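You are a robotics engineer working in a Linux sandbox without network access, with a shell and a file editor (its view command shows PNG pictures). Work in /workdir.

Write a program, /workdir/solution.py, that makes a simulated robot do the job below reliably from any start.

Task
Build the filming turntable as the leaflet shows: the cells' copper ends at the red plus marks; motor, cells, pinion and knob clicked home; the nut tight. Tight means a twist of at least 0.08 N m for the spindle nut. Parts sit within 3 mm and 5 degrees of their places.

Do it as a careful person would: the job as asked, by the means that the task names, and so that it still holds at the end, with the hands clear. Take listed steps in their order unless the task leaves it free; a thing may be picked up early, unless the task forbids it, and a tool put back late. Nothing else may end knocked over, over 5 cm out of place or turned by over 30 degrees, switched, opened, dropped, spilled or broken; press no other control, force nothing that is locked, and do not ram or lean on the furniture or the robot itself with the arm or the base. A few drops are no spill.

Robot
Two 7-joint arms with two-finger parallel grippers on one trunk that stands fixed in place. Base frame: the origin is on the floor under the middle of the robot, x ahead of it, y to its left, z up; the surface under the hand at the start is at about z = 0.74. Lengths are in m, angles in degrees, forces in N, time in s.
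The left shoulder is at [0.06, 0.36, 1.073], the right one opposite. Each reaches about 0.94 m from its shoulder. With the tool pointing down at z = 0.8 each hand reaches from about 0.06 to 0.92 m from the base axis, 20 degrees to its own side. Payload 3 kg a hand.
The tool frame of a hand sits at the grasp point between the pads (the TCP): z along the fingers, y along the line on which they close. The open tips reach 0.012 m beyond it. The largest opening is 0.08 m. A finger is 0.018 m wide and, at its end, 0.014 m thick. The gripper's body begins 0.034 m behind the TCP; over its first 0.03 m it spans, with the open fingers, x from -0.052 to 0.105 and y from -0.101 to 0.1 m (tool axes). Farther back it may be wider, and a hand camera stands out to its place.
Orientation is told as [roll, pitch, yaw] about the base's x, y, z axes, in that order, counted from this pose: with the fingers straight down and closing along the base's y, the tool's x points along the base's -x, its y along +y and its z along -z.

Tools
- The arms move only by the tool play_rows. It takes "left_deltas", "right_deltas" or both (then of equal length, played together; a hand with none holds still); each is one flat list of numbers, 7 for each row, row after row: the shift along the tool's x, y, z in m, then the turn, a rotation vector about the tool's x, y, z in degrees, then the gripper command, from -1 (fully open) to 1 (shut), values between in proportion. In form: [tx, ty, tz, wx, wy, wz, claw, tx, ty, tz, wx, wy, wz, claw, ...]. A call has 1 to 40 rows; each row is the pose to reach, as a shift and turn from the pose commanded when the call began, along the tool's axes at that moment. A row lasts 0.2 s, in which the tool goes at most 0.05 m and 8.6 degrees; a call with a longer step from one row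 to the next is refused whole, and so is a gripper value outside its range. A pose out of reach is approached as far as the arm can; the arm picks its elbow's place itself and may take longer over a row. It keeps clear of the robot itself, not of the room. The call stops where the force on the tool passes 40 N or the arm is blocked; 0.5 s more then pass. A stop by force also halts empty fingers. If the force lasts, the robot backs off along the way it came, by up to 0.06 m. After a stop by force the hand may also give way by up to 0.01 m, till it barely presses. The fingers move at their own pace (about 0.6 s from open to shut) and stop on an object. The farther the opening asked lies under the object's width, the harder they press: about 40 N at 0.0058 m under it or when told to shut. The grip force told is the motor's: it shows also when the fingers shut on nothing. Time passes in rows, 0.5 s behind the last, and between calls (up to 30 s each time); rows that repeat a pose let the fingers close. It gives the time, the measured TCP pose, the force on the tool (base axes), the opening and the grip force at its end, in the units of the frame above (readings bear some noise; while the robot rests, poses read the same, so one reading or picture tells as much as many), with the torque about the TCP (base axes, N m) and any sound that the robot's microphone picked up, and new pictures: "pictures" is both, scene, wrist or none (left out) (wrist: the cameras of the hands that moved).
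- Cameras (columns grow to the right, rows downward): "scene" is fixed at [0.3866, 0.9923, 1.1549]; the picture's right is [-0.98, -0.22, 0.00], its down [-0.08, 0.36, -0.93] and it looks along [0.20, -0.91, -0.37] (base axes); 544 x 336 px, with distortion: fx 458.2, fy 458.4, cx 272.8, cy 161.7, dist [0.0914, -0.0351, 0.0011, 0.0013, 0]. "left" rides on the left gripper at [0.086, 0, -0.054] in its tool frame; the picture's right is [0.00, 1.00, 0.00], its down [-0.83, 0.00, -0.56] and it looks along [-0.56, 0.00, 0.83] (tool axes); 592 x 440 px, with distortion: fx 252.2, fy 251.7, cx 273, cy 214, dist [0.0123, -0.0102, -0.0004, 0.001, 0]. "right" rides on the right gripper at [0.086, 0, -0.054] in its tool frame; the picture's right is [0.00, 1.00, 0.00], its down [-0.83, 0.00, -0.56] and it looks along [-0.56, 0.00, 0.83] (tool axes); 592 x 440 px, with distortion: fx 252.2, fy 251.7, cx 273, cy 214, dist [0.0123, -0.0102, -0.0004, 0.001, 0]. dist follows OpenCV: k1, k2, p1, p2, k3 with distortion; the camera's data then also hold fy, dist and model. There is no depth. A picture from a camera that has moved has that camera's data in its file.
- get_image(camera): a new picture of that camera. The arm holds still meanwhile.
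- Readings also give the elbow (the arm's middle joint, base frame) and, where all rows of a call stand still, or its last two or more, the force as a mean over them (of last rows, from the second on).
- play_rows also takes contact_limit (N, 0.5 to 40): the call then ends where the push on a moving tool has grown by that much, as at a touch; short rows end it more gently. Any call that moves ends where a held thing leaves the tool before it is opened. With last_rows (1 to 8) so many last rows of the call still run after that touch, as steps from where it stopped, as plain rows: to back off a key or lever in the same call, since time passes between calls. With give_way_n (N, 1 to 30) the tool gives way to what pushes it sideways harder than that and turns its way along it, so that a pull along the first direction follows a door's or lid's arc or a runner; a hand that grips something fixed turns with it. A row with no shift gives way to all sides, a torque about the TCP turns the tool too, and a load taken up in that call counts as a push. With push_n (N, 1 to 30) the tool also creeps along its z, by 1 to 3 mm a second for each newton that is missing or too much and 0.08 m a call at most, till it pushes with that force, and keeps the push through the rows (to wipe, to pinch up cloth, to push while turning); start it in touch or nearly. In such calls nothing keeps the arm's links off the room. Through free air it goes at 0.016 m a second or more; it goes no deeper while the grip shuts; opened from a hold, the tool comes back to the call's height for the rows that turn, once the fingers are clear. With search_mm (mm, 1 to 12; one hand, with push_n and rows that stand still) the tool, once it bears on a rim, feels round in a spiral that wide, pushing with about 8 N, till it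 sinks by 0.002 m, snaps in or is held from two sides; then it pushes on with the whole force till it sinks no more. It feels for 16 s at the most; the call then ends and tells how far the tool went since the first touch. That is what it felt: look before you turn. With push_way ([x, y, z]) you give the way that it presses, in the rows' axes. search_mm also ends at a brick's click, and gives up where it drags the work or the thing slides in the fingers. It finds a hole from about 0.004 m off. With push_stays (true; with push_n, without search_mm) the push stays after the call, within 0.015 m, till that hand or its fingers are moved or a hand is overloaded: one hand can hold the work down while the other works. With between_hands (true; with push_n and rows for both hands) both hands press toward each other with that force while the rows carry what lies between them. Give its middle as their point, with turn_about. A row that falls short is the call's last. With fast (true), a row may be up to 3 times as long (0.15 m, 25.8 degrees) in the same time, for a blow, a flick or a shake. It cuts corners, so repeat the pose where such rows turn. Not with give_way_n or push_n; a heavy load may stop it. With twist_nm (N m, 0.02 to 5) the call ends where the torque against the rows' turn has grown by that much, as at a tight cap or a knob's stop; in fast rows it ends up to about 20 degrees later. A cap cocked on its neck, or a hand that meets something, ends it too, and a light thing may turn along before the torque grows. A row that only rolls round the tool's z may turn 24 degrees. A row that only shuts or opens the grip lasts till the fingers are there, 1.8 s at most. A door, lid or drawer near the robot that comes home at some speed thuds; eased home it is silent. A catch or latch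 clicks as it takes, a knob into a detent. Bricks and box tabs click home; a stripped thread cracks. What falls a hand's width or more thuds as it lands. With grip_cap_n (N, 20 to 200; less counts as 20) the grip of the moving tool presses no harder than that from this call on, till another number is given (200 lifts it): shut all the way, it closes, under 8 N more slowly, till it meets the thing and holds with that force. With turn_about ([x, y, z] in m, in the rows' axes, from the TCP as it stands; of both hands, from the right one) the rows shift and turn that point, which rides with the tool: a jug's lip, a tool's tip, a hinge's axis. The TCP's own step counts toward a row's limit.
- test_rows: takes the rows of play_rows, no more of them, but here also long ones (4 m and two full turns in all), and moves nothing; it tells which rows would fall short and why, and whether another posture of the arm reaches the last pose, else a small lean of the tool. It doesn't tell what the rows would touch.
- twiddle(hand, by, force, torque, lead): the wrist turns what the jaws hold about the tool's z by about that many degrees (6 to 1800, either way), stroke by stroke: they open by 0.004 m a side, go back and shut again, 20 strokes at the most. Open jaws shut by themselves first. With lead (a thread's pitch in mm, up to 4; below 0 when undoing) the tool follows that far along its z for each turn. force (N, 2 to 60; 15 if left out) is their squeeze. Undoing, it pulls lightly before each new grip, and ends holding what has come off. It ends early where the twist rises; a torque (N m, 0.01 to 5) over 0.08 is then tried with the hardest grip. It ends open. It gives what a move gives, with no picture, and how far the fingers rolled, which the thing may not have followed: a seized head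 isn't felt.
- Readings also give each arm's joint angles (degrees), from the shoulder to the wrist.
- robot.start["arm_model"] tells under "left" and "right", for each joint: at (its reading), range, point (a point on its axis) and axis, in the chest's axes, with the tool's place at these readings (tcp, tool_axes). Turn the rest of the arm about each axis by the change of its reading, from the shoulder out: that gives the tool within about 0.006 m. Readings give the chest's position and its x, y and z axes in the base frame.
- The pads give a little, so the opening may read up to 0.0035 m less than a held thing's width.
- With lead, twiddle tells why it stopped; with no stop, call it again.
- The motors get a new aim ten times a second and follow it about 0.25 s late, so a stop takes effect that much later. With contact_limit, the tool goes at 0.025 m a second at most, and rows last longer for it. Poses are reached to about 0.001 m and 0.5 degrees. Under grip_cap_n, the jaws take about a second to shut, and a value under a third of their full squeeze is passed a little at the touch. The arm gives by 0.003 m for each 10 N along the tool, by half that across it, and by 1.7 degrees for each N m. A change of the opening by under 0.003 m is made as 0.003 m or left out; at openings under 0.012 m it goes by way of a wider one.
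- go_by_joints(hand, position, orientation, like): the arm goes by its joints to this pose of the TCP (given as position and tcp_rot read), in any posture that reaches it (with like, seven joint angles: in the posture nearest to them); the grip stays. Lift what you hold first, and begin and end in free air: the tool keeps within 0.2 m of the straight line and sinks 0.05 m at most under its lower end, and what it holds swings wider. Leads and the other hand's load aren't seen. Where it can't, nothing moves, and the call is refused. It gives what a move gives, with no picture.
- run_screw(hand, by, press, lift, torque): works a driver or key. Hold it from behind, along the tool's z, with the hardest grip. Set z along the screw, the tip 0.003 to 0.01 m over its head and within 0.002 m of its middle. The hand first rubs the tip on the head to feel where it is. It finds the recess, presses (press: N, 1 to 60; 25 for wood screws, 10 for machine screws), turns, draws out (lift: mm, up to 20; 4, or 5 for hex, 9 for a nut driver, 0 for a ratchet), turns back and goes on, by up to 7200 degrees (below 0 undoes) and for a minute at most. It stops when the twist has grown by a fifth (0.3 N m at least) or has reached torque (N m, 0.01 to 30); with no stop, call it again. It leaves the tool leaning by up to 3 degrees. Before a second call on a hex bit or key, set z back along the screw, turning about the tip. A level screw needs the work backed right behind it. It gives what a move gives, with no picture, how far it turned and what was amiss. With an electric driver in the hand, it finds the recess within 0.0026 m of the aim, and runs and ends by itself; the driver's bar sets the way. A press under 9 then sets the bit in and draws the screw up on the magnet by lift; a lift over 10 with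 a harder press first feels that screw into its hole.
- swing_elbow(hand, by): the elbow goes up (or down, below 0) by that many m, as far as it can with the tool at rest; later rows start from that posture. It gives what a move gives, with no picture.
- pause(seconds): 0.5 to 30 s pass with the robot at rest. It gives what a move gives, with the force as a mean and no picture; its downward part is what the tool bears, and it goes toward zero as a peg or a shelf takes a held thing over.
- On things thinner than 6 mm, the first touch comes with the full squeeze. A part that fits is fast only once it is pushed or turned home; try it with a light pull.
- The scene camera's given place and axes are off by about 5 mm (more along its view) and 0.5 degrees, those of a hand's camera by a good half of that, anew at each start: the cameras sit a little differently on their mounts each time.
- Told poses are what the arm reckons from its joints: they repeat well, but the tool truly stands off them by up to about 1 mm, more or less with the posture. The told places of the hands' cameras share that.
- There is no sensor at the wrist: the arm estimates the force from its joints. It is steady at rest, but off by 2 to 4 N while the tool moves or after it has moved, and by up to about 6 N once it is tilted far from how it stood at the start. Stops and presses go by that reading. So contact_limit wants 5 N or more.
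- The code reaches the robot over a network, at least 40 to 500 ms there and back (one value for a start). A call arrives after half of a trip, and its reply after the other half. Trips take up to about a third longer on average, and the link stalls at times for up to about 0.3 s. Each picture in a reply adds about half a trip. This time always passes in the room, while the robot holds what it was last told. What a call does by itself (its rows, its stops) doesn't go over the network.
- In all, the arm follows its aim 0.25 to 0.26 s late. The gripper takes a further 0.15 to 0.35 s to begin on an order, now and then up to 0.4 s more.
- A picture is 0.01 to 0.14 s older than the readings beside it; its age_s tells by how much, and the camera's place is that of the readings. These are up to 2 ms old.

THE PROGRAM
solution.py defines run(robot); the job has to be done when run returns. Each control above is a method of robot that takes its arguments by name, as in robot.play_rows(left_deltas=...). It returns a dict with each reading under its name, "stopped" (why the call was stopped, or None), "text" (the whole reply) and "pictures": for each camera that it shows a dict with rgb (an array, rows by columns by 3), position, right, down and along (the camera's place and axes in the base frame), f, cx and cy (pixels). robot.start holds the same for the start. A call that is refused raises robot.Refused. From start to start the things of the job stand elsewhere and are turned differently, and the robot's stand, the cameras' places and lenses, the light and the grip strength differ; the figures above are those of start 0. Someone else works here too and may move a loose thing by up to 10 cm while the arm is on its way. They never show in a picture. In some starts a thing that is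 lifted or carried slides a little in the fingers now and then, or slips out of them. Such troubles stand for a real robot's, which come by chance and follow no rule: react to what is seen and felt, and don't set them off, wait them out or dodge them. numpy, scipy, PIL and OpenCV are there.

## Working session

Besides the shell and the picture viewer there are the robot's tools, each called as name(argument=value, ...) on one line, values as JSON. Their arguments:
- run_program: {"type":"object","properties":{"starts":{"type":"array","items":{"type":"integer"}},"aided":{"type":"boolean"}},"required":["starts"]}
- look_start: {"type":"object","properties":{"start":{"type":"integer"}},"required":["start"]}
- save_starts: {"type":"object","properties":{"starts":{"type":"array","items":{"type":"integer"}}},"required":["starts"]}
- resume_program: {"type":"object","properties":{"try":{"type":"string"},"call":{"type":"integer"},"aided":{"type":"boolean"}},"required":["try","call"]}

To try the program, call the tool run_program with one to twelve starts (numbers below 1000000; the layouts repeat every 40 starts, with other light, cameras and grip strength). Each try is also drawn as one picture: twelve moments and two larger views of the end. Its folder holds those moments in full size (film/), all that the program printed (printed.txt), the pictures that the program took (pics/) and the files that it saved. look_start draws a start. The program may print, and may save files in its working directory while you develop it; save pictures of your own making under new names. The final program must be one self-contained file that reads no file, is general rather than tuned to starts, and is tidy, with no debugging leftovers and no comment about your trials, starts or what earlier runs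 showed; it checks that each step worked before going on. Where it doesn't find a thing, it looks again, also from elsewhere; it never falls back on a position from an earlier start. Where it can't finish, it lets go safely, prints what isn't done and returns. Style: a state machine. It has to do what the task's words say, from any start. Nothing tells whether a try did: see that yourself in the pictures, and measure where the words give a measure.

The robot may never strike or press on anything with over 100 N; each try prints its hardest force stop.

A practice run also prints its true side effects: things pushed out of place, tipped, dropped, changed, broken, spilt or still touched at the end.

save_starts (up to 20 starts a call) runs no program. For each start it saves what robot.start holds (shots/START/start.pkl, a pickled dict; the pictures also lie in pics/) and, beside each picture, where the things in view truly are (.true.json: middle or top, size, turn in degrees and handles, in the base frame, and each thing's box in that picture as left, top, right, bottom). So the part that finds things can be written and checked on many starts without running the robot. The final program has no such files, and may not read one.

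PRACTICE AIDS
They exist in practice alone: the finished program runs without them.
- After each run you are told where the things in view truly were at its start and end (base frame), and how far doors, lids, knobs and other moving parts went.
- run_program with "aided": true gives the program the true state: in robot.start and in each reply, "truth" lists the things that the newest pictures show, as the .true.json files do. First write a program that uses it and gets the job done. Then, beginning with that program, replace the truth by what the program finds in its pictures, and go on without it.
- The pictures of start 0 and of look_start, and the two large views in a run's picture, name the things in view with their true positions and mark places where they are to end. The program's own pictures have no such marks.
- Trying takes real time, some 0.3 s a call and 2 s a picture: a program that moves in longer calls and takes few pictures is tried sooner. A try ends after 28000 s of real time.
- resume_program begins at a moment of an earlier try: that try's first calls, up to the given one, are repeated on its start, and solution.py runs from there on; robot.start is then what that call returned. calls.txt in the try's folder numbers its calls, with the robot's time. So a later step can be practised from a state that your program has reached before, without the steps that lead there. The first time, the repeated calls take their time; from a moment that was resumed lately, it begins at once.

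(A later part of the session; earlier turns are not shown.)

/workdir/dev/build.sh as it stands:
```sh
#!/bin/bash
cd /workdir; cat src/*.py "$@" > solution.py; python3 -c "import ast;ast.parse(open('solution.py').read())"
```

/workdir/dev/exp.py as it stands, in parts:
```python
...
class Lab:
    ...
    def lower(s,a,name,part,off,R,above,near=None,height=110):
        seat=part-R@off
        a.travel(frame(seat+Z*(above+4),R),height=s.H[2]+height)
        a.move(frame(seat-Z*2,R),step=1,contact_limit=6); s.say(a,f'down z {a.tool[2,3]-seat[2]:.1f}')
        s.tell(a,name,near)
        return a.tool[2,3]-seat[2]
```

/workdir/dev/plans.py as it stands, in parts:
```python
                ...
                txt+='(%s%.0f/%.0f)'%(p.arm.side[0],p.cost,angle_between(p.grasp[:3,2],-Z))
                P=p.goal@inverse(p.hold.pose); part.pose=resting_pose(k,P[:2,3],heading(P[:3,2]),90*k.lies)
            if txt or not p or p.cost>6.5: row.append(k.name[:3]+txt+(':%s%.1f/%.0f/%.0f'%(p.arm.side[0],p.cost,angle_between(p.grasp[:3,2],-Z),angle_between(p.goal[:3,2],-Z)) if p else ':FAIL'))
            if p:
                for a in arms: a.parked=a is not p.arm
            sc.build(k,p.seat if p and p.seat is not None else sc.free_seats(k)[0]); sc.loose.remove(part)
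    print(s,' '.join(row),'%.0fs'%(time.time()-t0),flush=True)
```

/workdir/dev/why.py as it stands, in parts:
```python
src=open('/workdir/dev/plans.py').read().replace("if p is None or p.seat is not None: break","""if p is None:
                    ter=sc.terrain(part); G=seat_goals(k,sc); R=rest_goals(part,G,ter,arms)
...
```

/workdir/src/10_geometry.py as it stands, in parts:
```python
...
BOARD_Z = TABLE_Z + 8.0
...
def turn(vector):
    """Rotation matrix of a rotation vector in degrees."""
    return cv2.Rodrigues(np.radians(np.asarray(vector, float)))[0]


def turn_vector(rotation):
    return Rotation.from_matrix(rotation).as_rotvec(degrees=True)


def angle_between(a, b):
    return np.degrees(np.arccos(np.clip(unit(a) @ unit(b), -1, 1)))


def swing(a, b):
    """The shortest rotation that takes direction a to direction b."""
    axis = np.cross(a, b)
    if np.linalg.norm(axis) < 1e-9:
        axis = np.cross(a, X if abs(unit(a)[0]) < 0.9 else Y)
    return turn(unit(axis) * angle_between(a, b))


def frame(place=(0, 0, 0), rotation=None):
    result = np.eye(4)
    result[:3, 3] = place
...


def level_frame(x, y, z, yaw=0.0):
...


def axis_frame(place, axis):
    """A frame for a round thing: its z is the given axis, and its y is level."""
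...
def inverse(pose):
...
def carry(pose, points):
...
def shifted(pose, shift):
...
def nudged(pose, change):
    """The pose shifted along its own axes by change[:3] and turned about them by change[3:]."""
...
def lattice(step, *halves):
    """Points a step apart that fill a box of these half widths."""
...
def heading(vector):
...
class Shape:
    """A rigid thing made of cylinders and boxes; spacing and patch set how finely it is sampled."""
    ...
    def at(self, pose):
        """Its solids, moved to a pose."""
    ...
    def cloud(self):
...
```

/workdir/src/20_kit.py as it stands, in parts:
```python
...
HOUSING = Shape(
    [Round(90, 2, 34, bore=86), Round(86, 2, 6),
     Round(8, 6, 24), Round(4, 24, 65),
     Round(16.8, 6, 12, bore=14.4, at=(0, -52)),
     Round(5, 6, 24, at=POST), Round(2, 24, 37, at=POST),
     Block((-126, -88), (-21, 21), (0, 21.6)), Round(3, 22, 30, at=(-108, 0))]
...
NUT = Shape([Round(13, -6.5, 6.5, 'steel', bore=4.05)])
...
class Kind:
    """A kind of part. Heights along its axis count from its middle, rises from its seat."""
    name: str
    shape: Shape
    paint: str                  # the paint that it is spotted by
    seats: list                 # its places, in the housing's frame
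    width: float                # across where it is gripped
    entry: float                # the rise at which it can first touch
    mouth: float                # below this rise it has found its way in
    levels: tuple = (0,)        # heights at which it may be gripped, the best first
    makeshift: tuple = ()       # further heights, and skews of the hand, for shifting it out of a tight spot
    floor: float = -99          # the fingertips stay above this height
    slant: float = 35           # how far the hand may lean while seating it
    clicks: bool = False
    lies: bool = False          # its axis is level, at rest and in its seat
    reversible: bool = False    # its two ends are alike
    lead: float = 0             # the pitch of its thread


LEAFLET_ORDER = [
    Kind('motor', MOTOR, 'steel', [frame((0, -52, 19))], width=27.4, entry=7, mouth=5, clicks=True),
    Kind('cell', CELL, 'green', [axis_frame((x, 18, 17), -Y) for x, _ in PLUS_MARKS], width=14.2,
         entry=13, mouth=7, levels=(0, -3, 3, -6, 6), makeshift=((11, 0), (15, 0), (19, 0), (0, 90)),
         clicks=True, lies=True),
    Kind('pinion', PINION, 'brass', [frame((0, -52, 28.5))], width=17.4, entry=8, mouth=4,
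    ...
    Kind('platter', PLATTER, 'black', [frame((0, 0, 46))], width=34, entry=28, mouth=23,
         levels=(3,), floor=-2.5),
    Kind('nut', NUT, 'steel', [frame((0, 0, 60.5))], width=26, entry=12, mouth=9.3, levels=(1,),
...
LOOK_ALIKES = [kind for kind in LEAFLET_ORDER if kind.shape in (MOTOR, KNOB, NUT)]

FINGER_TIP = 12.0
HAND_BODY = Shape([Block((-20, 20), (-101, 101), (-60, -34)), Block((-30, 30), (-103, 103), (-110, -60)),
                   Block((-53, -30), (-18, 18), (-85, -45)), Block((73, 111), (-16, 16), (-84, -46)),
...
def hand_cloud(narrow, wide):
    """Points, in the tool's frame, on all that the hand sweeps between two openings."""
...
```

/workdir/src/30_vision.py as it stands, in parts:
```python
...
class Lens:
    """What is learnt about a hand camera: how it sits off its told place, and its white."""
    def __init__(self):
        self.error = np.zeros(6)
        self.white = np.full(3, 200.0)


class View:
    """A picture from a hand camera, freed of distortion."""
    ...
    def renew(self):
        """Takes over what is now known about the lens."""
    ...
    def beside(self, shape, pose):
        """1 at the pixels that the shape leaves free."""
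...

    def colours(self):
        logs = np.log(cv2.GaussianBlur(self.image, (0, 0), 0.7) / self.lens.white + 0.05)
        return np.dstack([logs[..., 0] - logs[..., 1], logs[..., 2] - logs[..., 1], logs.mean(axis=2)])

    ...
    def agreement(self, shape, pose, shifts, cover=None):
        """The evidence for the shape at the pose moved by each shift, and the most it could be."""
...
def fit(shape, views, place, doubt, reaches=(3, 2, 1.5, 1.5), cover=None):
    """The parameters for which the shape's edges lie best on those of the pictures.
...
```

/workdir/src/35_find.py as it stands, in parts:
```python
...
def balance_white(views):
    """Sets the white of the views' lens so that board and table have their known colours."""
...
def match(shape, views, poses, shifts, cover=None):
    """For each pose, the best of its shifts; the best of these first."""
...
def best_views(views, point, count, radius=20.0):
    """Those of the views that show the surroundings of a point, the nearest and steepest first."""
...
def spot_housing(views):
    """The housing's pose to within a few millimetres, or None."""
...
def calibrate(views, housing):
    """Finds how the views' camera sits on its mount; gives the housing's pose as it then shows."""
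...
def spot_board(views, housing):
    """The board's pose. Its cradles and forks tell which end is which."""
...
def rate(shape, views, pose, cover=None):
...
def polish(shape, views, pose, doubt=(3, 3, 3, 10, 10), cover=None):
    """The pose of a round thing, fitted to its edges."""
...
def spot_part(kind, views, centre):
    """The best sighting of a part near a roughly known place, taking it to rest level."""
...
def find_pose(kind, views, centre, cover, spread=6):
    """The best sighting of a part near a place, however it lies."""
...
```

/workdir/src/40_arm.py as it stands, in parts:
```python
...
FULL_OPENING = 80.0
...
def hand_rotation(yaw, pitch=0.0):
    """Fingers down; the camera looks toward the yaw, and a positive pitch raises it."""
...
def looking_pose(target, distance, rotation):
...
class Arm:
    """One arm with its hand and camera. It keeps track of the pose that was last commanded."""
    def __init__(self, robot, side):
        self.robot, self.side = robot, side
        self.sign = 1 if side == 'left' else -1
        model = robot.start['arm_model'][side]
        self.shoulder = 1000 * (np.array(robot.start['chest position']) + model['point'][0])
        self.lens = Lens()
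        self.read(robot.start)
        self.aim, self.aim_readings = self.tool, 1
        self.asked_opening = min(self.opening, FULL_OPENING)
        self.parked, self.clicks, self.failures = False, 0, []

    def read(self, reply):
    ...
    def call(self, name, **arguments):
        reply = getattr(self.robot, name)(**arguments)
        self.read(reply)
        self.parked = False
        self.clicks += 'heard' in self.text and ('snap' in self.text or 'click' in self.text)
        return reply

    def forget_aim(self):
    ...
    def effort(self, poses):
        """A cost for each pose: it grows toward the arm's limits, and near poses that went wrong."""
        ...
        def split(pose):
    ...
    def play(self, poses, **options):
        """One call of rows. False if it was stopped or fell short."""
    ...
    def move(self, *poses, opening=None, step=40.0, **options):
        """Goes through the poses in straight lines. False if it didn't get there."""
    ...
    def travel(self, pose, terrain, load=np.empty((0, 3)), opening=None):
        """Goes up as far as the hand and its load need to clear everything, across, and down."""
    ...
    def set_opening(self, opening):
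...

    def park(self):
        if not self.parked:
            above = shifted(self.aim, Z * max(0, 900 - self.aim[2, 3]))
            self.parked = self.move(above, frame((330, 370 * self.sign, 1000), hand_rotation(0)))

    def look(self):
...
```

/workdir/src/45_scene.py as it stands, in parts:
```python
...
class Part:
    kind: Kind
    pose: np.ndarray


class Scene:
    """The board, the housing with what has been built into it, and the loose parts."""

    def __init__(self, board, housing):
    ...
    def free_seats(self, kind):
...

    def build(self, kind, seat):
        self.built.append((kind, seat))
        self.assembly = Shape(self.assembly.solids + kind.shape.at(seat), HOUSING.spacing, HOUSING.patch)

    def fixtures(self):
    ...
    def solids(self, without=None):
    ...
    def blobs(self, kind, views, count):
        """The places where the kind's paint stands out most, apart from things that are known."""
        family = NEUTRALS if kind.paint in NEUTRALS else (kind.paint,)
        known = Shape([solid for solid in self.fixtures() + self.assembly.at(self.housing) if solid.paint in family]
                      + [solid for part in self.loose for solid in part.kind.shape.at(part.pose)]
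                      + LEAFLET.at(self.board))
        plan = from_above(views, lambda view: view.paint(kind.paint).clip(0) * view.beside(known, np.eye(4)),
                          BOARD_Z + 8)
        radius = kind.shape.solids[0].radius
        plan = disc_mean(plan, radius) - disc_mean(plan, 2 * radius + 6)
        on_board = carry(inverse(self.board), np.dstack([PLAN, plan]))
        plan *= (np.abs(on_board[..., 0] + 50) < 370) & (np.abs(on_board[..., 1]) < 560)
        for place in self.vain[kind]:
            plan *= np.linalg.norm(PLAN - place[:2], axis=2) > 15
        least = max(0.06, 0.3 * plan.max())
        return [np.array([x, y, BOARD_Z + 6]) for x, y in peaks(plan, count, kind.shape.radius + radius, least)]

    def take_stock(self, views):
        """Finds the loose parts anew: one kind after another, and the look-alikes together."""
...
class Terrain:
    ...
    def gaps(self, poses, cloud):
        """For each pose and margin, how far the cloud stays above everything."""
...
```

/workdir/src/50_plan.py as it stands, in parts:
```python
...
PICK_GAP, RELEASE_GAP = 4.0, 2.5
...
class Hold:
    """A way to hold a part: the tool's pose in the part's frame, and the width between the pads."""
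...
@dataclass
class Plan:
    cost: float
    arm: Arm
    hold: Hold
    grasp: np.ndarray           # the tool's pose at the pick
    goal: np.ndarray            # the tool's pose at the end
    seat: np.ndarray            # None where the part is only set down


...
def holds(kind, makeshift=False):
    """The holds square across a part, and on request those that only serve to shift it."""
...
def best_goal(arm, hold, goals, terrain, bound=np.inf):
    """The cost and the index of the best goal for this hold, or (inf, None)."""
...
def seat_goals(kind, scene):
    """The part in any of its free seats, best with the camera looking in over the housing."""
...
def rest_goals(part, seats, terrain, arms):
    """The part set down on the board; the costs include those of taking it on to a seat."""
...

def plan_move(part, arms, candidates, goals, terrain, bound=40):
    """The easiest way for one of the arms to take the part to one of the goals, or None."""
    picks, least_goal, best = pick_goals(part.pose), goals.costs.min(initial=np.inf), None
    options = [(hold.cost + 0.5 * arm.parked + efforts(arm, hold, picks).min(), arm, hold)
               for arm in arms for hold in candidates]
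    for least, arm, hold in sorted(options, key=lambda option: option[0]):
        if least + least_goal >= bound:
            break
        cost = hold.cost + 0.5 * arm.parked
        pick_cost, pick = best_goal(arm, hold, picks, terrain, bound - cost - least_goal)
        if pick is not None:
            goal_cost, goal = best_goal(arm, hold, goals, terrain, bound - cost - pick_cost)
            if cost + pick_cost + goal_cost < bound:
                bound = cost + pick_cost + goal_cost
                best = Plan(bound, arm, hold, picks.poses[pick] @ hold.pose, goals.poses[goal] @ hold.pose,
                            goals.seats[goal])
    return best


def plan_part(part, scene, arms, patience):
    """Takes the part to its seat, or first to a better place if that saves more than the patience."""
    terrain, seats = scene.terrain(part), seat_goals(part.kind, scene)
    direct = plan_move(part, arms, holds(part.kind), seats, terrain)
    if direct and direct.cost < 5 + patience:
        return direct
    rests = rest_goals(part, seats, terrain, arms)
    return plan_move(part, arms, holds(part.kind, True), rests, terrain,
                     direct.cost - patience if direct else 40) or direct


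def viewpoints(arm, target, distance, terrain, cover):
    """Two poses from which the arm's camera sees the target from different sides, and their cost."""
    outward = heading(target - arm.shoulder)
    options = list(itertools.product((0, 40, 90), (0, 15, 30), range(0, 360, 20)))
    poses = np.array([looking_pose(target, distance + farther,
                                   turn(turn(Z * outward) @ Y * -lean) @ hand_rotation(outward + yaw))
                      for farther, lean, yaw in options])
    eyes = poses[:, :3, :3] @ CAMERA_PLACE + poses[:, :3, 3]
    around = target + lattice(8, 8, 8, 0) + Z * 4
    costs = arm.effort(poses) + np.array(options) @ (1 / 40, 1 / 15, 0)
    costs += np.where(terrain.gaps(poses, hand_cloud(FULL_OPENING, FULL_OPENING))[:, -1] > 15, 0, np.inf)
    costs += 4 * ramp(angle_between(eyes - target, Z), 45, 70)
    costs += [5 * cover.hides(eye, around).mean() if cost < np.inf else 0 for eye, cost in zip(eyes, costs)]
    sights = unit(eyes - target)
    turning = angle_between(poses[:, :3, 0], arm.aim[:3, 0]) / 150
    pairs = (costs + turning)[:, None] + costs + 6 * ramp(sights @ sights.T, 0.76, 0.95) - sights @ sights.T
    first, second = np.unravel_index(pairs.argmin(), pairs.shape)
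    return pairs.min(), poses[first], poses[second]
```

```bash
cd /workdir && cat > src/60_builder.py <<'EOF'
# ---------------------------------------------------------------------------------------------
# The state machine
# ---------------------------------------------------------------------------------------------

STATIONS = ((520, 380), (720, 380), (720, 110), (520, 110))
SURVEY_HEIGHT = 970.0
CALIBRATION_LOOKS = ((-40, 0, 190), (20, 0, 230), (80, 20, 200), (150, 0, 190))     # yaw, pitch, distance
LEAST_QUALITY = 0.12
TOUCH, PRESS, CLICK_PRESS = 6, 10, 25       # N
SNUG_TWIST, TIGHT_TWIST = 0.1, 0.22         # N m
MOST_SETBACKS = 14


class State(Enum):
    SURVEY = auto()         # look over the bench and list the loose parts
    CHOOSE = auto()         # take the next step of the leaflet
    LOCATE = auto()         # look closely at the part
    PLAN = auto()           # choose arm, hold and seat
    PICK = auto()
    SET_DOWN = auto()       # put the part on the board, to take it anew
    ALIGN = auto()          # bring it over its seat, by sight
    INSERT = auto()         # let it in, by feel
    PRESS = auto()          # push it home
    SCREW = auto()
    TIGHTEN = auto()
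    CHECK = auto()          # let go and see whether it sits right
    RECOVER = auto()        # free the hand after a mishap
    FINISH = auto()
    DONE = auto()


class Builder:
    """Each state is the method of its name, which gives the next state."""

    def __init__(self, robot):
        self.robot = robot
        self.arms = [Arm(robot, side) for side in ('right', 'left')]
        self.arm = self.arms[0]
        self.scene = self.part = self.move = None
        self.held = None            # the part's pose in the tool's frame, while it is held
        self.setbacks = 0           # since the last step that was done

    def run(self):
        state = State.SURVEY
        while state is not State.DONE:
            try:
                state = getattr(self, state.name.lower())()
            except self.robot.Refused as refusal:
                self.arm.forget_aim()
                state = self.setback(f'refused: {refusal}', State.RECOVER)

    def setback(self, what, then):
        print('Setback:', what)
        self.setbacks += 1
        if self.setbacks <= MOST_SETBACKS:
            return then
        return {1: State.RECOVER, 2: State.FINISH}.get(self.setbacks - MOST_SETBACKS, State.DONE)

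    # Helpers ---------------------------------------------------------------------------------

    def use(self, arm):
        for other in self.arms:
            if other is not arm:
                other.park()
        self.arm = arm

    def holding(self):
        slack = 5.0 if self.move.seat is None else 2.5
        return self.held is not None and abs(self.arm.opening + PAD_GIVE - self.move.hold.width) < slack

    def load(self):
        return np.empty((0, 3)) if self.held is None else carry(self.held, self.part.kind.shape.cloud[::5])

    def goal(self):
        """The tool's pose that puts the held part where it is meant to go."""
        return self.scene.housing @ self.move.place @ inverse(self.held)

    def rise(self):
        return self.arm.tool[2, 3] - self.goal()[2, 3]

    def look_down(self, pose, terrain, opening=None):
        """A view from beside the pose, where the camera has what is under the fingers straight below it."""
        load = self.load()
        poses = np.array([pose @ frame(X * -aside) for aside in (70, 50, 30, 0)])
        poses[:, 2, 3] = pose[2, 3]
        room = terrain.gaps(poses, np.vstack([hand_cloud(0, FULL_OPENING), load]))[:, -1]
        poses[:, 2, 3] += np.clip(12 - room, 0, 60)
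        costs = self.arm.effort(poses) + np.clip(12 - room, 0, None) / 15 + np.arange(len(poses))
        self.arm.travel(poses[costs.argmin()], terrain, load, opening)
        return self.arm.look()

    def let_go(self):
        """Opens and draws straight up; the part is taken to stay where it is."""
        arm = self.arm
        if self.held is not None:
            centre, axis = (arm.tool @ self.held)[:3, [3, 2]].T
            self.part.pose, self.held = axis_frame(centre, axis), None
        arm.set_opening(max(arm.opening, self.move.hold.width + 2 * RELEASE_GAP))
        arm.move(shifted(arm.aim, Z * 45), step=15)

    def lose(self):
        self.held = None
        return self.setback(f'the {self.part.kind.name} left the fingers', State.SURVEY)

    # States ----------------------------------------------------------------------------------

    def survey(self):
        views, housing = [], None
        for arm in sorted(self.arms, key=lambda arm: arm is not self.arm):
            self.use(arm)
            arm.rise_to(900)
            seen = []
            for x, y in STATIONS + 25 * np.sin(self.setbacks * np.array([1.7, 2.9])):
                arm.move(frame((x, y * arm.sign, SURVEY_HEIGHT), hand_rotation(0)), opening=FULL_OPENING)
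                seen.append(arm.look())
            if not arm.lens.known:
                balance_white(seen)
                housing = spot_housing(seen)
                if housing is None:
                    return self.setback('no housing in sight', State.SURVEY)
                close, outward = [], heading(housing[:3, 3] - arm.shoulder)
                for yaw, pitch, distance in CALIBRATION_LOOKS:
                    target = np.r_[housing[:2, 3], BOARD_Z + 12]
                    arm.move(looking_pose(target, distance, hand_rotation(outward - arm.sign * yaw, pitch)))
                    close.append(arm.look())
                housing = calibrate(close, housing)
                if rate(HOUSING, close, housing).quality < 2 * LEAST_QUALITY:
                    arm.lens = Lens()
                    return self.setback('the housing is not where it seemed', State.SURVEY)
                arm.lens.known = True
                for view in seen:
                    view.renew()
            views += seen
        if self.scene is None:
            self.scene = Scene(spot_board(views, housing), housing)
        elif not self.scene.find_housing(views):
            return self.setback('no housing in sight', State.SURVEY)
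        self.scene.take_stock(views)
        return State.CHOOSE

    def choose(self):
        kind = next((kind for kind in LEAFLET_ORDER if self.scene.free_seats(kind)), None)
        if kind is None:
            return State.FINISH
        parts = [part for part in self.scene.loose if part.kind is kind]
        if not parts:
            return self.setback(f'no {kind.name} in sight', State.SURVEY)
        self.part = max(parts, key=lambda part: (-part.troubles, part.pose[0, 3]))
        return State.LOCATE

    def locate(self):
        scene, part = self.scene, self.part
        centre, terrain = part.pose[:3, 3], scene.terrain()
        cover = scene.cover(centre, part)
        options = {arm: viewpoints(arm, centre, 130 + 0.8 * part.kind.shape.radius, terrain, cover)
                   for arm in self.arms}
        self.use(min(options, key=lambda arm: options[arm][0] + arm.parked))
        views, poses = [], options[self.arm][1:]
        for pose in poses:
            self.arm.travel(pose, terrain, opening=FULL_OPENING)
            views.append(self.arm.look())

        rivals = [kind for kind in LOOK_ALIKES if scene.free_seats(kind)] if part.kind in LOOK_ALIKES else [part.kind]
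        seen = {kind: find_pose(kind, views, spot_part(kind, views, centre).pose[:3, 3], cover) for kind in rivals}
        kind = max(seen, key=lambda kind: seen[kind].merit)
        if seen[kind].quality < LEAST_QUALITY:
            scene.vain[part.kind].append(centre)
            self.arm.failures += poses
            return self.setback(f'the {part.kind.name} is not where it was', State.SURVEY)
        part.pose = seen[kind].pose
        if kind is not part.kind:
            scene.rename(part, kind)
            return self.setback(f'that is the {kind.name}', State.CHOOSE)
        scene.refresh_around(part, views)
        return State.PLAN

    def plan(self):
        self.move = plan_part(self.part, self.scene, self.arms, 2 * self.part.shifts)
        if self.move is None:
            self.part.troubles += 1
            return self.setback(f'no way to take the {self.part.kind.name}', State.CHOOSE)
        self.use(self.move.arm)
        if self.move.seat is not None and self.part.kind.blinds:
            terrain = self.scene.terrain()
            above = shifted(self.scene.housing @ self.move.place @ self.move.hold.pose, Z * 70)
            if not self.scene.follow_housing([self.look_down(above, terrain)]):
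                return self.setback('the housing is not where it was', State.SURVEY)
        return State.PICK

    def pick(self):
        arm, part, hold, scene = self.arm, self.part, self.move.hold, self.scene
        shape, cover = part.kind.shape, scene.cover(part.pose[:3, 3], part)
        pose = self.move.grasp @ inverse(hold.pose)
        views = [self.look_down(shifted(self.move.grasp, Z * 45), scene.terrain(), hold.width + 2 * PICK_GAP)]
        seen = follow(shape, views, pose, cover)
        if seen.quality < LEAST_QUALITY:
            return self.setback(f'the {part.kind.name} has moved', State.LOCATE)

        grasp = seen.pose @ hold.pose
        clear = 6 + np.ptp(carry(pose, shape.cloud)[:, 2])
        arm.move(shifted(grasp, Z * max(clear, arm.aim[2, 3] - grasp[2, 3])), shifted(grasp, Z * clear))
        arm.move(grasp, step=3, contact_limit=TOUCH)
        if np.linalg.norm(arm.tool[:3, 3] - grasp[:3, 3]) > 2.2:
            arm.failures.append(self.move.grasp)
            arm.rise_to(grasp[2, 3] + 45)
            return self.setback(f'the fingers did not get down beside the {part.kind.name}', State.LOCATE)

        views.append(arm.look())
        seen = follow(shape, views, seen.pose, cover, reach=2)
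        self.held = squared(inverse(arm.tool) @ seen.pose, inverse(hold.pose))
        arm.set_opening(0)
        if not self.holding():
            arm.failures.append(self.move.grasp)
            self.let_go()
            return self.setback(f'no good grip on the {part.kind.name}', State.LOCATE)
        if self.move.seat is None:
            return State.SET_DOWN
        off = self.goal()[:3, 3] - arm.tool[:3, 3]
        if np.linalg.norm(off[:2]) < 2 and abs(off[2]) < part.kind.mouth:
            return State.SCREW if part.kind.lead else State.PRESS
        return State.ALIGN

    def set_down(self):
        arm, part = self.arm, self.part
        arm.rise_to(arm.aim[2, 3] + 12, step=4)
        arm.travel(shifted(self.goal(), Z * 12), self.scene.terrain(part), self.load())
        arm.move(shifted(self.goal(), -Z), step=2, contact_limit=TOUCH)
        if not self.holding():
            return self.lose()
        self.let_go()
        part.shifts += 1
        if self.setbacks > MOST_SETBACKS:
            return State.FINISH
        return State.LOCATE if part.shifts < 4 else self.setback('one more shift', State.LOCATE)

    def align(self):
        arm, kind, scene = self.arm, self.part.kind, self.scene
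        arm.rise_to(arm.aim[2, 3] + 12, step=4)
        views = [self.look_down(shifted(self.goal(), Z * (kind.entry + 30)), scene.terrain(self.part))]
        held = self.held
        for rise in (kind.entry + 6, kind.entry + 3):
            if not self.holding():
                return self.lose()
            self.held = follow_held(kind.shape, views, held)
            past = [view.without(kind.shape, view.tool @ self.held) for view in views]
            if not kind.blinds and not scene.follow_housing(past):
                return self.setback('the housing is not where it was', State.RECOVER)
            goal = self.goal()
            if not arm.move(shifted(goal, Z * max(rise, arm.aim[2, 3] - goal[2, 3])), shifted(goal, Z * rise), step=20):
                arm.failures.append(goal)
                return self.setback(f'could not bring the {kind.name} over its seat', State.RECOVER)
            views += [arm.look()] if len(views) < 2 else []
        return State.INSERT

    def insert(self):
        arm, kind = self.arm, self.part.kind
        arm.clicked = False
        arm.move(shifted(self.goal(), -Z), step=1.5, contact_limit=TOUCH)
        if self.rise() > kind.mouth and self.holding():
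            arm.press(CLICK_PRESS if kind.clicks else PRESS, search_mm=3)
        if not self.holding():
            return self.lose()
        if self.rise() <= kind.mouth:
            return State.SCREW if kind.lead else State.PRESS
        arm.rise_to(arm.tool[2, 3] + 25)
        self.part.troubles += 1
        return self.setback(f'the {kind.name} did not go in', State.ALIGN if self.part.troubles % 3 else State.RECOVER)

    def press(self):
        arm, kind = self.arm, self.part.kind
        for more, wiggle in ((0, 0), (4, 0 if kind.lies else 6), (8, 0 if kind.lies else 12)):
            if arm.clicked if kind.clicks else self.rise() < 1.2:
                break
            arm.press((CLICK_PRESS if kind.clicks else PRESS) + more, wiggle, self.held)
        return State.CHECK

    def screw(self):
        arm, kind = self.arm, self.part.kind
        turns = max(self.rise(), 0) / kind.lead + 1
        arm.twiddle(min(1800, 360 * turns), kind.lead, SNUG_TWIST)
        if not arm.stopped and self.rise() > -1:
            return State.SCREW
        if self.rise() < 2.5:
            return State.TIGHTEN
        arm.twiddle(-1800, -kind.lead, TIGHT_TWIST)
        return self.setback(f'the {kind.name} binds', State.ALIGN if self.holding() else State.RECOVER)

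    def tighten(self):
        """Bears down, so that the housing can't turn along, and turns till the twist is there."""
        arm = self.arm
        arm.set_opening(0)
        if self.holding():
            arm.press(PRESS + 4)
            arm.play([arm.aim @ level_frame(0, 0, 0, angle) for angle in range(1, 16)],
                     push_n=PRESS + 4, twist_nm=TIGHT_TWIST)
            arm.clicked = 'torque grew' in (arm.stopped or '')
        return State.CHECK

    def check(self):
        arm, part, scene, seat = self.arm, self.part, self.scene, self.move.seat
        kind, above = part.kind, shifted(arm.tool, Z * 45)
        part.fast = part.fast or arm.clicked
        self.let_go()
        arm.set_opening(FULL_OPENING)
        views = [arm.look(), self.look_down(above, scene.terrain())]
        if not scene.follow_housing([view.without(kind.shape, part.pose) for view in views]) and not kind.blinds:
            return self.setback('the housing is not where it was', State.SURVEY)
        meant = scene.housing @ self.move.place
        seen = follow(kind.shape, views, meant, scene.cover(meant[:3, 3], part), doubt=(2, 4))
        off = np.linalg.norm(seen.pose[:3, 3] - meant[:3, 3])
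        self.seen = seen, meant
        if seen.quality < LEAST_QUALITY or off > 2.5 or angle_between(seen.pose[:3, 2], meant[:3, 2]) > 5:
            return self.setback(f'the {kind.name} does not sit right', State.LOCATE)
        if (kind.clicks or kind.lead) and not part.fast:
            return self.setback(f'the {kind.name} is not fast', State.LOCATE)
        scene.build(part, seat)
        self.setbacks = 0
        return State.CHOOSE

    def recover(self):
        arm = self.arm
        arm.rise_to(arm.tool[2, 3] + 30)
        if self.move is None or not self.holding():
            self.held = None
            return State.SURVEY if self.setbacks <= MOST_SETBACKS else State.FINISH
        self.move = plan_set_down(self.part, self.held, self.move, self.scene, self.arms)
        return State.SET_DOWN

    def finish(self):
        for arm in self.arms:
            arm.park()
        missing = [kind.name for kind in LEAFLET_ORDER if self.scene is None or self.scene.free_seats(kind)]
        print('Not done: ' + ', '.join(missing) if missing else 'The turntable is built.')
        return State.DONE


def run(robot):
    Builder(robot).run()
EOF
python3 - <<'EOF'
def sub(f,*pairs):
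    s=open(f).read()
    for a,b in pairs:
        assert a in s,(f,a)
        s=s.replace(a,b)
    open(f,'w').write(s)
sub('/workdir/src/20_kit.py',
("    lead: float = 0 ","    blinds: bool = False        # it fills the camera's view when held\n    lead: float = 0 "),
("levels=(3,), floor=-2.5),","levels=(3,), floor=-2.5, blinds=True),"),
("FINGER_TIP = 12.0\n","FINGER_TIP, PAD_GIVE = 12.0, 1.0\n"))
sub('/workdir/src/30_vision.py',
("        self.white = np.full(3, 200.0)\n","        self.white = np.full(3, 200.0)\n        self.known = False\n"),
("    def colours(self):",'''    def without(self, shape, pose):
        """The same view, but blind where the shape is."""
        view = copy.copy(self)
        view.renew()
        view.clear = self.clear * self.beside(shape, pose)
        return view

    def colours(self):'''))
s=open('/workdir/src/35_find.py').read().rstrip('\n')+'''


def follow(shape, views, pose, cover, reach=4, doubt=(1.5, 1.5)):
    """The sighting of a round thing whose pose is known to within the reach."""
    shifts = lattice(reach / 5, reach, reach, reach / 2)
    scores = sum(view.agreement(shape, pose, shifts, cover)[0] for view in views)
    pose = shifted(pose, shifts[np.argmax(scores * (1 - 0.03 * np.linalg.norm(shifts, axis=1)))])
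    return rate(shape, views, polish(shape, views, pose, doubt[:1] * 3 + doubt[1:] * 2, cover), cover)


def slid(held, x, z, pitch):
    """A part's pose in the tool's frame, changed in the ways that the pads allow."""
    return frame(held[:3, 3] + (x, 0, z), turn(Y * pitch) @ held[:3, :3])


def squared(seen, meant):
    """The pose in the tool's frame that a part takes as the pads shut on it."""
    x, _, z = seen[:3, 3] - meant[:3, 3]
    return slid(meant, x, z, turn_vector(swing(meant[:3, 2], seen[:3, 2]))[1])


def follow_held(shape, views, held):
    """The pose of a part in the tool's frame: as it was, unless the views show that it has slid."""
    shifts, found = lattice(0.7, 7, 0, 7), []
    for pitch in range(-15, 16, 5):
        scores = sum(view.agreement(shape, view.tool @ slid(held, 0, 0, pitch), shifts @ view.tool[:3, :3].T)[0]
                     for view in views)
        scores = scores * (1 - 0.03 * np.linalg.norm(shifts, axis=1) - 0.01 * abs(pitch))
        found.append((scores.max(), *shifts[scores.argmax(), ::2], pitch))
    rough = slid(held, *max(found)[1:])
    seen = slid(rough, *fit(shape, views, lambda v, view: view.tool @ slid(rough, *v), (1, 1, 3)))
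    moved = np.abs(carry(seen, shape.cloud) - carry(held, shape.cloud)).max()
    return seen if moved > 1.5 else held


'''
open('/workdir/src/35_find.py','w').write(s)
sub('/workdir/src/40_arm.py',
("self.parked, self.clicks, self.failures = False, 0, []","self.parked, self.clicked, self.failures = False, False, []"),
("self.clicks += 'heard'","self.clicked |= 'heard'"),
('''    def park(self):
        if not self.parked:
            above = shifted(self.aim, Z * max(0, 900 - self.aim[2, 3]))
            self.parked = self.move(above, frame((330, 370 * self.sign, 1000), hand_rotation(0)))
''','''    def rise_to(self, height, step=20.0):
        if height > self.aim[2, 3]:
            self.move(shifted(self.aim, Z * (height - self.aim[2, 3])), step=step)

    def press(self, force, wiggle=0, held=None, **options):
        """Pushes straight down, and turns to and fro about the held part's axis if asked to."""
        poses = [self.aim] * 8
        if wiggle:
            poses += [self.aim @ held @ level_frame(0, 0, 0, wiggle * share) @ inverse(held)
                      for share in np.sin(np.linspace(0, 2 * np.pi, 17))]
        self.play(poses, push_n=force, push_way=[float(v) for v in -self.aim[2, :3]], **options)

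    def twiddle(self, by, lead, torque):
        self.call('twiddle', hand=self.side, by=float(by), lead=lead, torque=torque)
        self.asked_opening = 0 if self.opening < NUT.solids[0].radius * 2 + 2 else self.opening
        self.forget_aim()

    def park(self):
        if not self.parked:
            self.rise_to(900, step=40)
            self.parked = self.move(frame((330, 370 * self.sign, 1000), hand_rotation(0)))
'''))
sub('/workdir/src/45_scene.py',
('''    pose: np.ndarray

''','''    pose: np.ndarray
    troubles: int = 0
    shifts: int = 0             # how often it has been set down elsewhere
    fast: bool = False          # it was heard to click, or felt to be tight

'''),
('''    def build(self, kind, seat):
        self.built.append((kind, seat))
        self.assembly = Shape(self.assembly.solids + kind.shape.at(seat), HOUSING.spacing, HOUSING.patch)
''','''    def build(self, part, seat):
        self.loose.remove(part)
        self.built.append((part.kind, seat))
        self.assembly = Shape(self.assembly.solids + part.kind.shape.at(seat), HOUSING.spacing, HOUSING.patch)

    def rename(self, part, kind):
        """The part has proved to be of this kind, so the one that was taken for that is of the other."""
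        for other in self.loose:
            if other.kind is kind:
                other.kind = part.kind
        part.kind = kind

    def refresh_around(self, part, views):
        for other in self.loose:
            if other is not part and np.linalg.norm((other.pose - part.pose)[:3, 3]) < 70:
                seen = spot_part(other.kind, views, other.pose[:3, 3])
                if seen.quality > 0.2 and np.linalg.norm((seen.pose - part.pose)[:3, 3]) > 12:
                    other.pose = seen.pose

    def follow_housing(self, views):
        """Takes over the housing's pose from close views. False if they don't show it near where it was."""
        known = level_frame(*self.housing[:2, 3], BOARD_Z, heading(self.housing[:3, 0]))
        for step in (1, 3):
            turns = [known @ level_frame(0, 0, 0, 1.2 * step * k) for k in range(-2, 3)]
            rough = match(self.assembly, views, turns, lattice(step, 5 * step, 5 * step, 0))[0].pose
            change = fit(self.assembly, views, lambda v, _: nudged(rough, v), (2, 2, 0.7, 0.2, 0.2, 1))
            self.quality = rate(self.assembly, views, nudged(rough, change)).quality
            if self.quality > 0.22:
                self.housing = nudged(rough, change)
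                return True
        return False

    def find_housing(self, views):
        """The same from far views, wherever it has gone."""
        if not self.follow_housing(best_views(views, self.housing[:3, 3], 3, 80)):
            housing = spot_housing(views)
            if housing is None:
                return False
            self.housing = housing
        return True
'''),
("plan *= np.linalg.norm(PLAN - place[:2], axis=2) > 15","plan *= np.where(np.linalg.norm(PLAN - place[:2], axis=2) < 15, 0.5, 1)"))
sub('/workdir/src/50_plan.py',
('''class Plan:
''','''class Move:
'''),
('''    goal: np.ndarray            # the tool's pose at the end
''','''    place: np.ndarray           # the part's pose at the end, in the housing's frame
'''),
('def plan_move(part, arms, candidates, goals, terrain, bound=40):','def plan_move(part, scene, arms, candidates, goals, terrain, bound=40):'),
('''best = Plan(bound, arm, hold, picks.poses[pick] @ hold.pose, goals.poses[goal] @ hold.pose,
                            goals.seats[goal])''','''best = Move(bound, arm, hold, picks.poses[pick] @ hold.pose,
                            inverse(scene.housing) @ goals.poses[goal], goals.seats[goal])'''),
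('plan_move(part, arms, holds(part.kind), seats','plan_move(part, scene, arms, holds(part.kind), seats'),
('plan_move(part, arms, holds(part.kind, True)','plan_move(part, scene, arms, holds(part.kind, True)'),
('def viewpoints','''def plan_set_down(part, held, move, scene, arms):
    """The move, changed so that it ends on the board; failing that, where it began."""
    terrain, hold = scene.terrain(part), Hold(inverse(held), move.hold.width)
    rests = rest_goals(part, seat_goals(part.kind, scene), terrain, arms)
    best = best_goal(move.arm, hold, rests, terrain)[1]
    place = move.grasp @ held if best is None else rests.poses[best]
    return Move(0, move.arm, hold, move.grasp, inverse(scene.housing) @ place, None)


def viewpoints'''))
sub('/workdir/dev/plans.py',("P=p.goal@inverse(p.hold.pose)","P=sc.housing@p.place"),("angle_between(p.goal[:3,2],-Z)","angle_between((p.place@p.hold.pose)[:3,2],-Z)"),
("sc.build(k,p.seat if p and p.seat is not None else sc.free_seats(k)[0]); sc.loose.remove(part)","sc.build(part,p.seat if p and p.seat is not None else sc.free_seats(k)[0])"))
EOF
cat > dev/log.py <<'EOF'


import pickle,time,traceback
np.set_printoptions(precision=1,suppress=True,linewidth=220)
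LOG=[]; NOW=dict(t=0,b=None,state=None,truth=None,calls=0)
_call=Arm.call
def _logged_call(self,name,**kw):
    r=_call(self,name,**kw); NOW['t']=r['time_s']; NOW['calls']+=1
    extra=[l for l in self.text.split('\n') if l.startswith(('heard','fingers rolled')) or 'first touch' in l or 'out of reach' in l]
    special={k:v for k,v in kw.items() if k in('push_n','search_mm','contact_limit','twist_nm','by')}
    if extra or self.stopped or special:
        b=NOW['b']; rise=' rise %.1f'%b.rise() if b.held is not None else ''
        st=(self.stopped or '').split('): ')[-1].split(';')[0].replace('the force on the tool changed by as much as was asked','touch')
        print('      ',special,rise,'F',self.force,'w %.1f'%self.opening,st,*extra)
    return r
Arm.call=_logged_call
def _look(self):
    r=self.robot.get_image(camera=self.side); p=r['pictures'][self.side]; b=NOW['b']; NOW['truth']=r.get('truth'); NOW['calls']+=1
    q={k:v for k,v in p.items() if k!='rgb'}; q['png']=cv2.imencode('.png',p['rgb'])[1]
    LOG.append(dict(picture=q,side=self.side,tool=self.tool,opening=self.opening,truth=r.get('truth'),state=NOW['state'],step=NOW['step'],t=r['time_s'],
        kind=b.part.kind.name if b.part else None,held=b.held,part=b.part.pose if b.part else None,housing=b.scene.housing if b.scene else None,
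        built=[(k.name,s) for k,s in b.scene.built] if b.scene else [],place=b.move.place if b.move else None,hold=b.move.hold.pose if b.move else None))
    return View(p,self.lens,self.tool,self.opening)
Arm.look=_look
def _true(name,near):
    c=[t for t in NOW['truth'] or [] if t['name'].endswith(name)]
    if c:
        t=min(c,key=lambda t:np.linalg.norm(1000*np.array(t['centre'])-near)); return 1000*np.array(t['centre']),t
    return None,None
def _report(b,state,nxt):
    p=b.part; s=''
    if state is State.SURVEY and b.scene:
        s='H %s yaw %.1f board %s '%(b.scene.housing[:3,3],heading(b.scene.housing[:3,0]),b.scene.board[:2,3])+' '.join('%s%s'%(q.kind.name[:3],q.pose[:2,3].round().astype(int)) for q in b.scene.loose)
        if NOW['truth'] is not None:
            T=[t for x in LOG[-16:] for t in x['truth']]; NOW['truth']=T
            s+='\n        errors '+' '.join('%s %.0f'%(q.kind.name[:3],np.linalg.norm(_true(q.kind.name,q.pose[:3,3])[0]-q.pose[:3,3])) for q in b.scene.loose if _true(q.kind.name,q.pose[:3,3])[0] is not None)
    if state is State.LOCATE:
        s='%s tilt %.0f yaw %.0f'%(p.pose[:3,3],angle_between(p.pose[:3,2],Z),heading(p.pose[:3,2])); c,t=_true(p.kind.name,p.pose[:3,3])
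        if t: s+='  err %s true tilt %s yaw %s'%(p.pose[:3,3]-c,t['tilt'],t['yaw'])
    if state is State.PLAN and b.move:
        m=b.move; s='%s cost %.1f lean %.0f/%.0f %s w %.0f in hand %s'%(m.arm.side,m.cost,angle_between(m.grasp[:3,2],-Z),angle_between((m.place@m.hold.pose)[:3,2],-Z),'seat' if m.seat is not None else 'STAGE',m.hold.width,inverse(m.hold.pose)[:3,3])
    if state in(State.PICK,State.ALIGN) and b.held is not None:
        s='held %s pitch %.1f w %.1f'%(b.held[:3,3],turn_vector(swing(inverse(b.move.hold.pose)[:3,2],b.held[:3,2]))[1],b.arm.opening); c,t=_true(p.kind.name,b.arm.tool[:3,3])
        if t: s+=' true %s'%carry(inverse(LOG[-1]['tool']),c)
    if state in(State.ALIGN,State.CHECK):
        H=b.scene.housing; s+=' H %s yaw %.1f q %.2f'%(H[:3,3],heading(H[:3,0]),getattr(b.scene,'quality',0)); c,t=_true('housing',H[:3,3])
        if t: s+=' true %s %s'%(c[:2]+turn(Z*(t['yaw']+90))[:2,0]*18,t['yaw']+90)
    if state is State.CHECK and hasattr(b,'seen'):
        seen,meant=b.seen; s+=' | off %s ang %.1f q %.2f'%(seen.pose[:3,3]-meant[:3,3],angle_between(seen.pose[:3,2],meant[:3,2]),seen.quality); c,t=_true(p.kind.name,meant[:3,3])
        if t: s+=' true off %s tilt %s'%(c-meant[:3,3],t['tilt'])
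    if s or state is not State.CHOOSE: print('%4.0f c%d %s %s %s'%(NOW['t'],NOW['calls'],state.name,p.kind.name if p else '',s))
def _wrap(state):
    f=getattr(Builder,state.name.lower())
    def g(self):
        NOW['state']=state.name; NOW['step']=NOW.get('step',0)+1
        nxt=f(self); _report(self,state,nxt)
        if STOP_AFTER and self.scene and any(k.name==STOP_AFTER for k,_ in self.scene.built) and nxt is State.CHOOSE: return State.FINISH
        return nxt
    setattr(Builder,state.name.lower(),g)
STOP_AFTER=None
for _s in State:
    if _s is not State.DONE: _wrap(_s)
def run(robot):
    b=NOW['b']=Builder(robot); t0=time.process_time()
    try: b.run()
    except Exception: traceback.print_exc(file=__import__('sys').stdout)
    print('sim %.0f s, cpu %.0f s'%(NOW['t'],time.process_time()-t0))
    pickle.dump(dict(views=LOG,lens={a.side:(a.lens.error,a.lens.white) for a in b.arms},board=b.scene.board if b.scene else None),open('log.pkl','wb'))
EOF
cat > tmp/stop.py <<'EOF'
STOP_AFTER='pinion'
EOF
dev/build.sh dev/log.py tmp/stop.py; python3 dev/plans.py 8
```

```text
8 cel:r6.8/10/10 rol(l5/0):r2.5/0/0 rol(r10/25):r2.3/0/0 8s
```

run_program(starts=[8,32], aided=true)

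```text
start 8: the program ran to its end; ended at 4 s after 3 calls; force stops 0; side effects: none; picture: runs/019_start8/film.png
truly, at the start (base frame, m): small gear middle [0.554, -0.246, 0.754], turned -139.0 degrees; large gear middle [0.694, -0.305, 0.755], turned -90.0 degrees; orange roller middle [0.771, 0.116, 0.756], turned 32.0 degrees; orange roller middle [0.732, 0.149, 0.756], turned -45.0 degrees; orange roller middle [0.803, 0.01, 0.756], turned -170.0 degrees; black platter middle [0.67, 0.346, 0.763], turned 170.0 degrees; display plinth middle [0.777, -0.223, 0.764], turned -58.0 degrees; gear motor middle [0.504, -0.207, 0.761], turned -5.0 degrees; green cell middle [0.473, 0.172, 0.752], turned 164.0 degrees; green cell middle [0.595, 0.16, 0.759], turned -90.0 degrees; brass pinion middle [0.62, -0.155, 0.759], turned -90.0 degrees; speed knob middle [0.459, -0.327, 0.748], turned 30.0 degrees; spindle nut middle [0.62, -0.379, 0.754], turned -117.0 degrees; turntable housing middle [0.607, -0.005, 0.78], turned -90.0 degrees; blue kit board middle [0.655, -0.005, 0.753], turned -90.0 degrees
truly, at the end (base frame, m): small gear middle [0.554, -0.246, 0.754], turned -139.0 degrees; large gear middle [0.694, -0.305, 0.755], turned -90.0 degrees; orange roller middle [0.771, 0.116, 0.756], turned 32.0 degrees; orange roller middle [0.732, 0.149, 0.756], turned -45.0 degrees; orange roller middle [0.803, 0.01, 0.756], turned -170.0 degrees; black platter middle [0.67, 0.346, 0.763], turned 170.0 degrees; display plinth middle [0.777, -0.223, 0.764], turned -58.0 degrees; gear motor middle [0.504, -0.207, 0.761], turned -5.0 degrees; green cell middle [0.473, 0.172, 0.752], turned 164.0 degrees; green cell middle [0.595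, 0.16, 0.759], turned -90.0 degrees; brass pinion middle [0.62, -0.155, 0.759], turned -90.0 degrees; speed knob middle [0.459, -0.327, 0.748], turned 30.0 degrees; spindle nut middle [0.62, -0.379, 0.754], turned -117.0 degrees; turntable housing middle [0.607, -0.005, 0.78], turned -90.0 degrees
Traceback (most recent call last):
  File "solution.py", line 1785, in run
    try: b.run()
         ~~~~~^^
  File "solution.py", line 1429, in run
    state = getattr(self, state.name.lower())()
  File "solution.py", line 1776, in g
    nxt=f(self); _report(self,state,nxt)
  File "solution.py", line 1497, in survey
    seen.append(arm.look())
                ~~~~~~~~^^
  File "solution.py", line 1740, in _look
    LOG.append(dict(picture=q,side=self.side,tool=self.tool,opening=self.opening,truth=r.get('truth'),state=NOW['state'],step=NOW['step'],t=r['time_s'],
                                                                                                                                            ~^^^^^^^^^^
KeyError: 'time_s'
sim 4 s, cpu 0 s

start 32: the program ran to its end; ended at 4 s after 3 calls; force stops 0; side effects: none; picture: runs/019_start32/film.png
truly, at the start (base frame, m): small gear middle [0.593, -0.146, 0.754], turned -62.0 degrees; large gear middle [0.704, -0.31, 0.755], turned -96.0 degrees; orange roller middle [0.761, 0.082, 0.756], turned -9.0 degrees; orange roller middle [0.771, 0.122, 0.756], turned 13.0 degrees; orange roller middle [0.682, -0.074, 0.756], turned 136.0 degrees; black platter middle [0.736, 0.401, 0.762], turned 98.0 degrees; display plinth middle [0.755, -0.106, 0.764], turned -68.0 degrees; gear motor middle [0.501, -0.222, 0.761], turned -70.0 degrees; green cell middle [0.505, 0.207, 0.755], turned -42.0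 degrees; green cell middle [0.595, 0.21, 0.759], turned -90.0 degrees; brass pinion middle [0.62, -0.105, 0.759], turned -90.0 degrees; speed knob middle [0.579, -0.32, 0.756], turned 104.0 degrees; spindle nut middle [0.765, -0.205, 0.754], turned -141.0 degrees; turntable housing middle [0.607, 0.045, 0.78], turned -90.0 degrees; blue kit board middle [0.655, 0.045, 0.753], turned -90.0 degrees
truly, at the end (base frame, m): small gear middle [0.593, -0.146, 0.754], turned -62.0 degrees; large gear middle [0.704, -0.31, 0.755], turned -96.0 degrees; orange roller middle [0.761, 0.082, 0.756], turned -9.0 degrees; orange roller middle [0.771, 0.122, 0.756], turned 13.0 degrees; orange roller middle [0.682, -0.074, 0.756], turned 136.0 degrees; black platter middle [0.736, 0.401, 0.762], turned 98.0 degrees; display plinth middle [0.755, -0.106, 0.764], turned -68.0 degrees; gear motor middle [0.501, -0.222, 0.761], turned -70.0 degrees; green cell middle [0.505, 0.207, 0.755], turned -42.0 degrees; green cell middle [0.595, 0.21, 0.759], turned -90.0 degrees; brass pinion middle [0.62, -0.105, 0.759], turned -90.0 degrees; speed knob middle [0.579, -0.32, 0.756], turned 104.0 degrees; spindle nut middle [0.765, -0.205, 0.754], turned -141.0 degrees
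Traceback (most recent call last):
  File "solution.py", line 1785, in run
    try: b.run()
         ~~~~~^^
  File "solution.py", line 1429, in run
    state = getattr(self, state.name.lower())()
  File "solution.py", line 1776, in g
    nxt=f(self); _report(self,state,nxt)
  File "solution.py", line 1497, in survey
    seen.append(arm.look())
                ~~~~~~~~^^
  File "solution.py", line 1740, in _look
    LOG.append(dict(picture=q,side=self.side,tool=self.tool,opening=self.opening,truth=r.get('truth'),state=NOW['state'],step=NOW['step'],t=r['time_s'],
                                                                                                                                            ~^^^^^^^^^^
KeyError: 'time_s'
sim 4 s, cpu 0 s
```

```bash
cd /workdir && python3 - <<'EOF'
s=open('dev/log.py').read()
s=s.replace("t=r['time_s'],","t=NOW['t'],").replace("nxt=f(self); _report(self,state,nxt)","nxt=f(self)\n        try: _report(self,state,nxt)\n        except Exception: print(traceback.format_exc())")
s=s.replace("LOG=[];","import builtins\n_T=open('trace.txt','w')\ndef print(*a,**k):\n    builtins.print(*a,file=_T,flush=True)\n    if str(a[0]).startswith(('Setback','Not done','The turn','Traceback','sim ')): builtins.print(*a)\nLOG=[];")
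s=s.replace("traceback.print_exc(file=__import__('sys').stdout)","print(traceback.format_exc())")
open('dev/log.py','w').write(s)
EOF
dev/build.sh dev/log.py tmp/stop.py; wc -l src/*.py
```

```text
  296 src/10_geometry.py
  139 src/20_kit.py
  199 src/30_vision.py
  227 src/35_find.py
  156 src/40_arm.py
  156 src/45_scene.py
  209 src/50_plan.py
  338 src/60_builder.py
 1720 total
```

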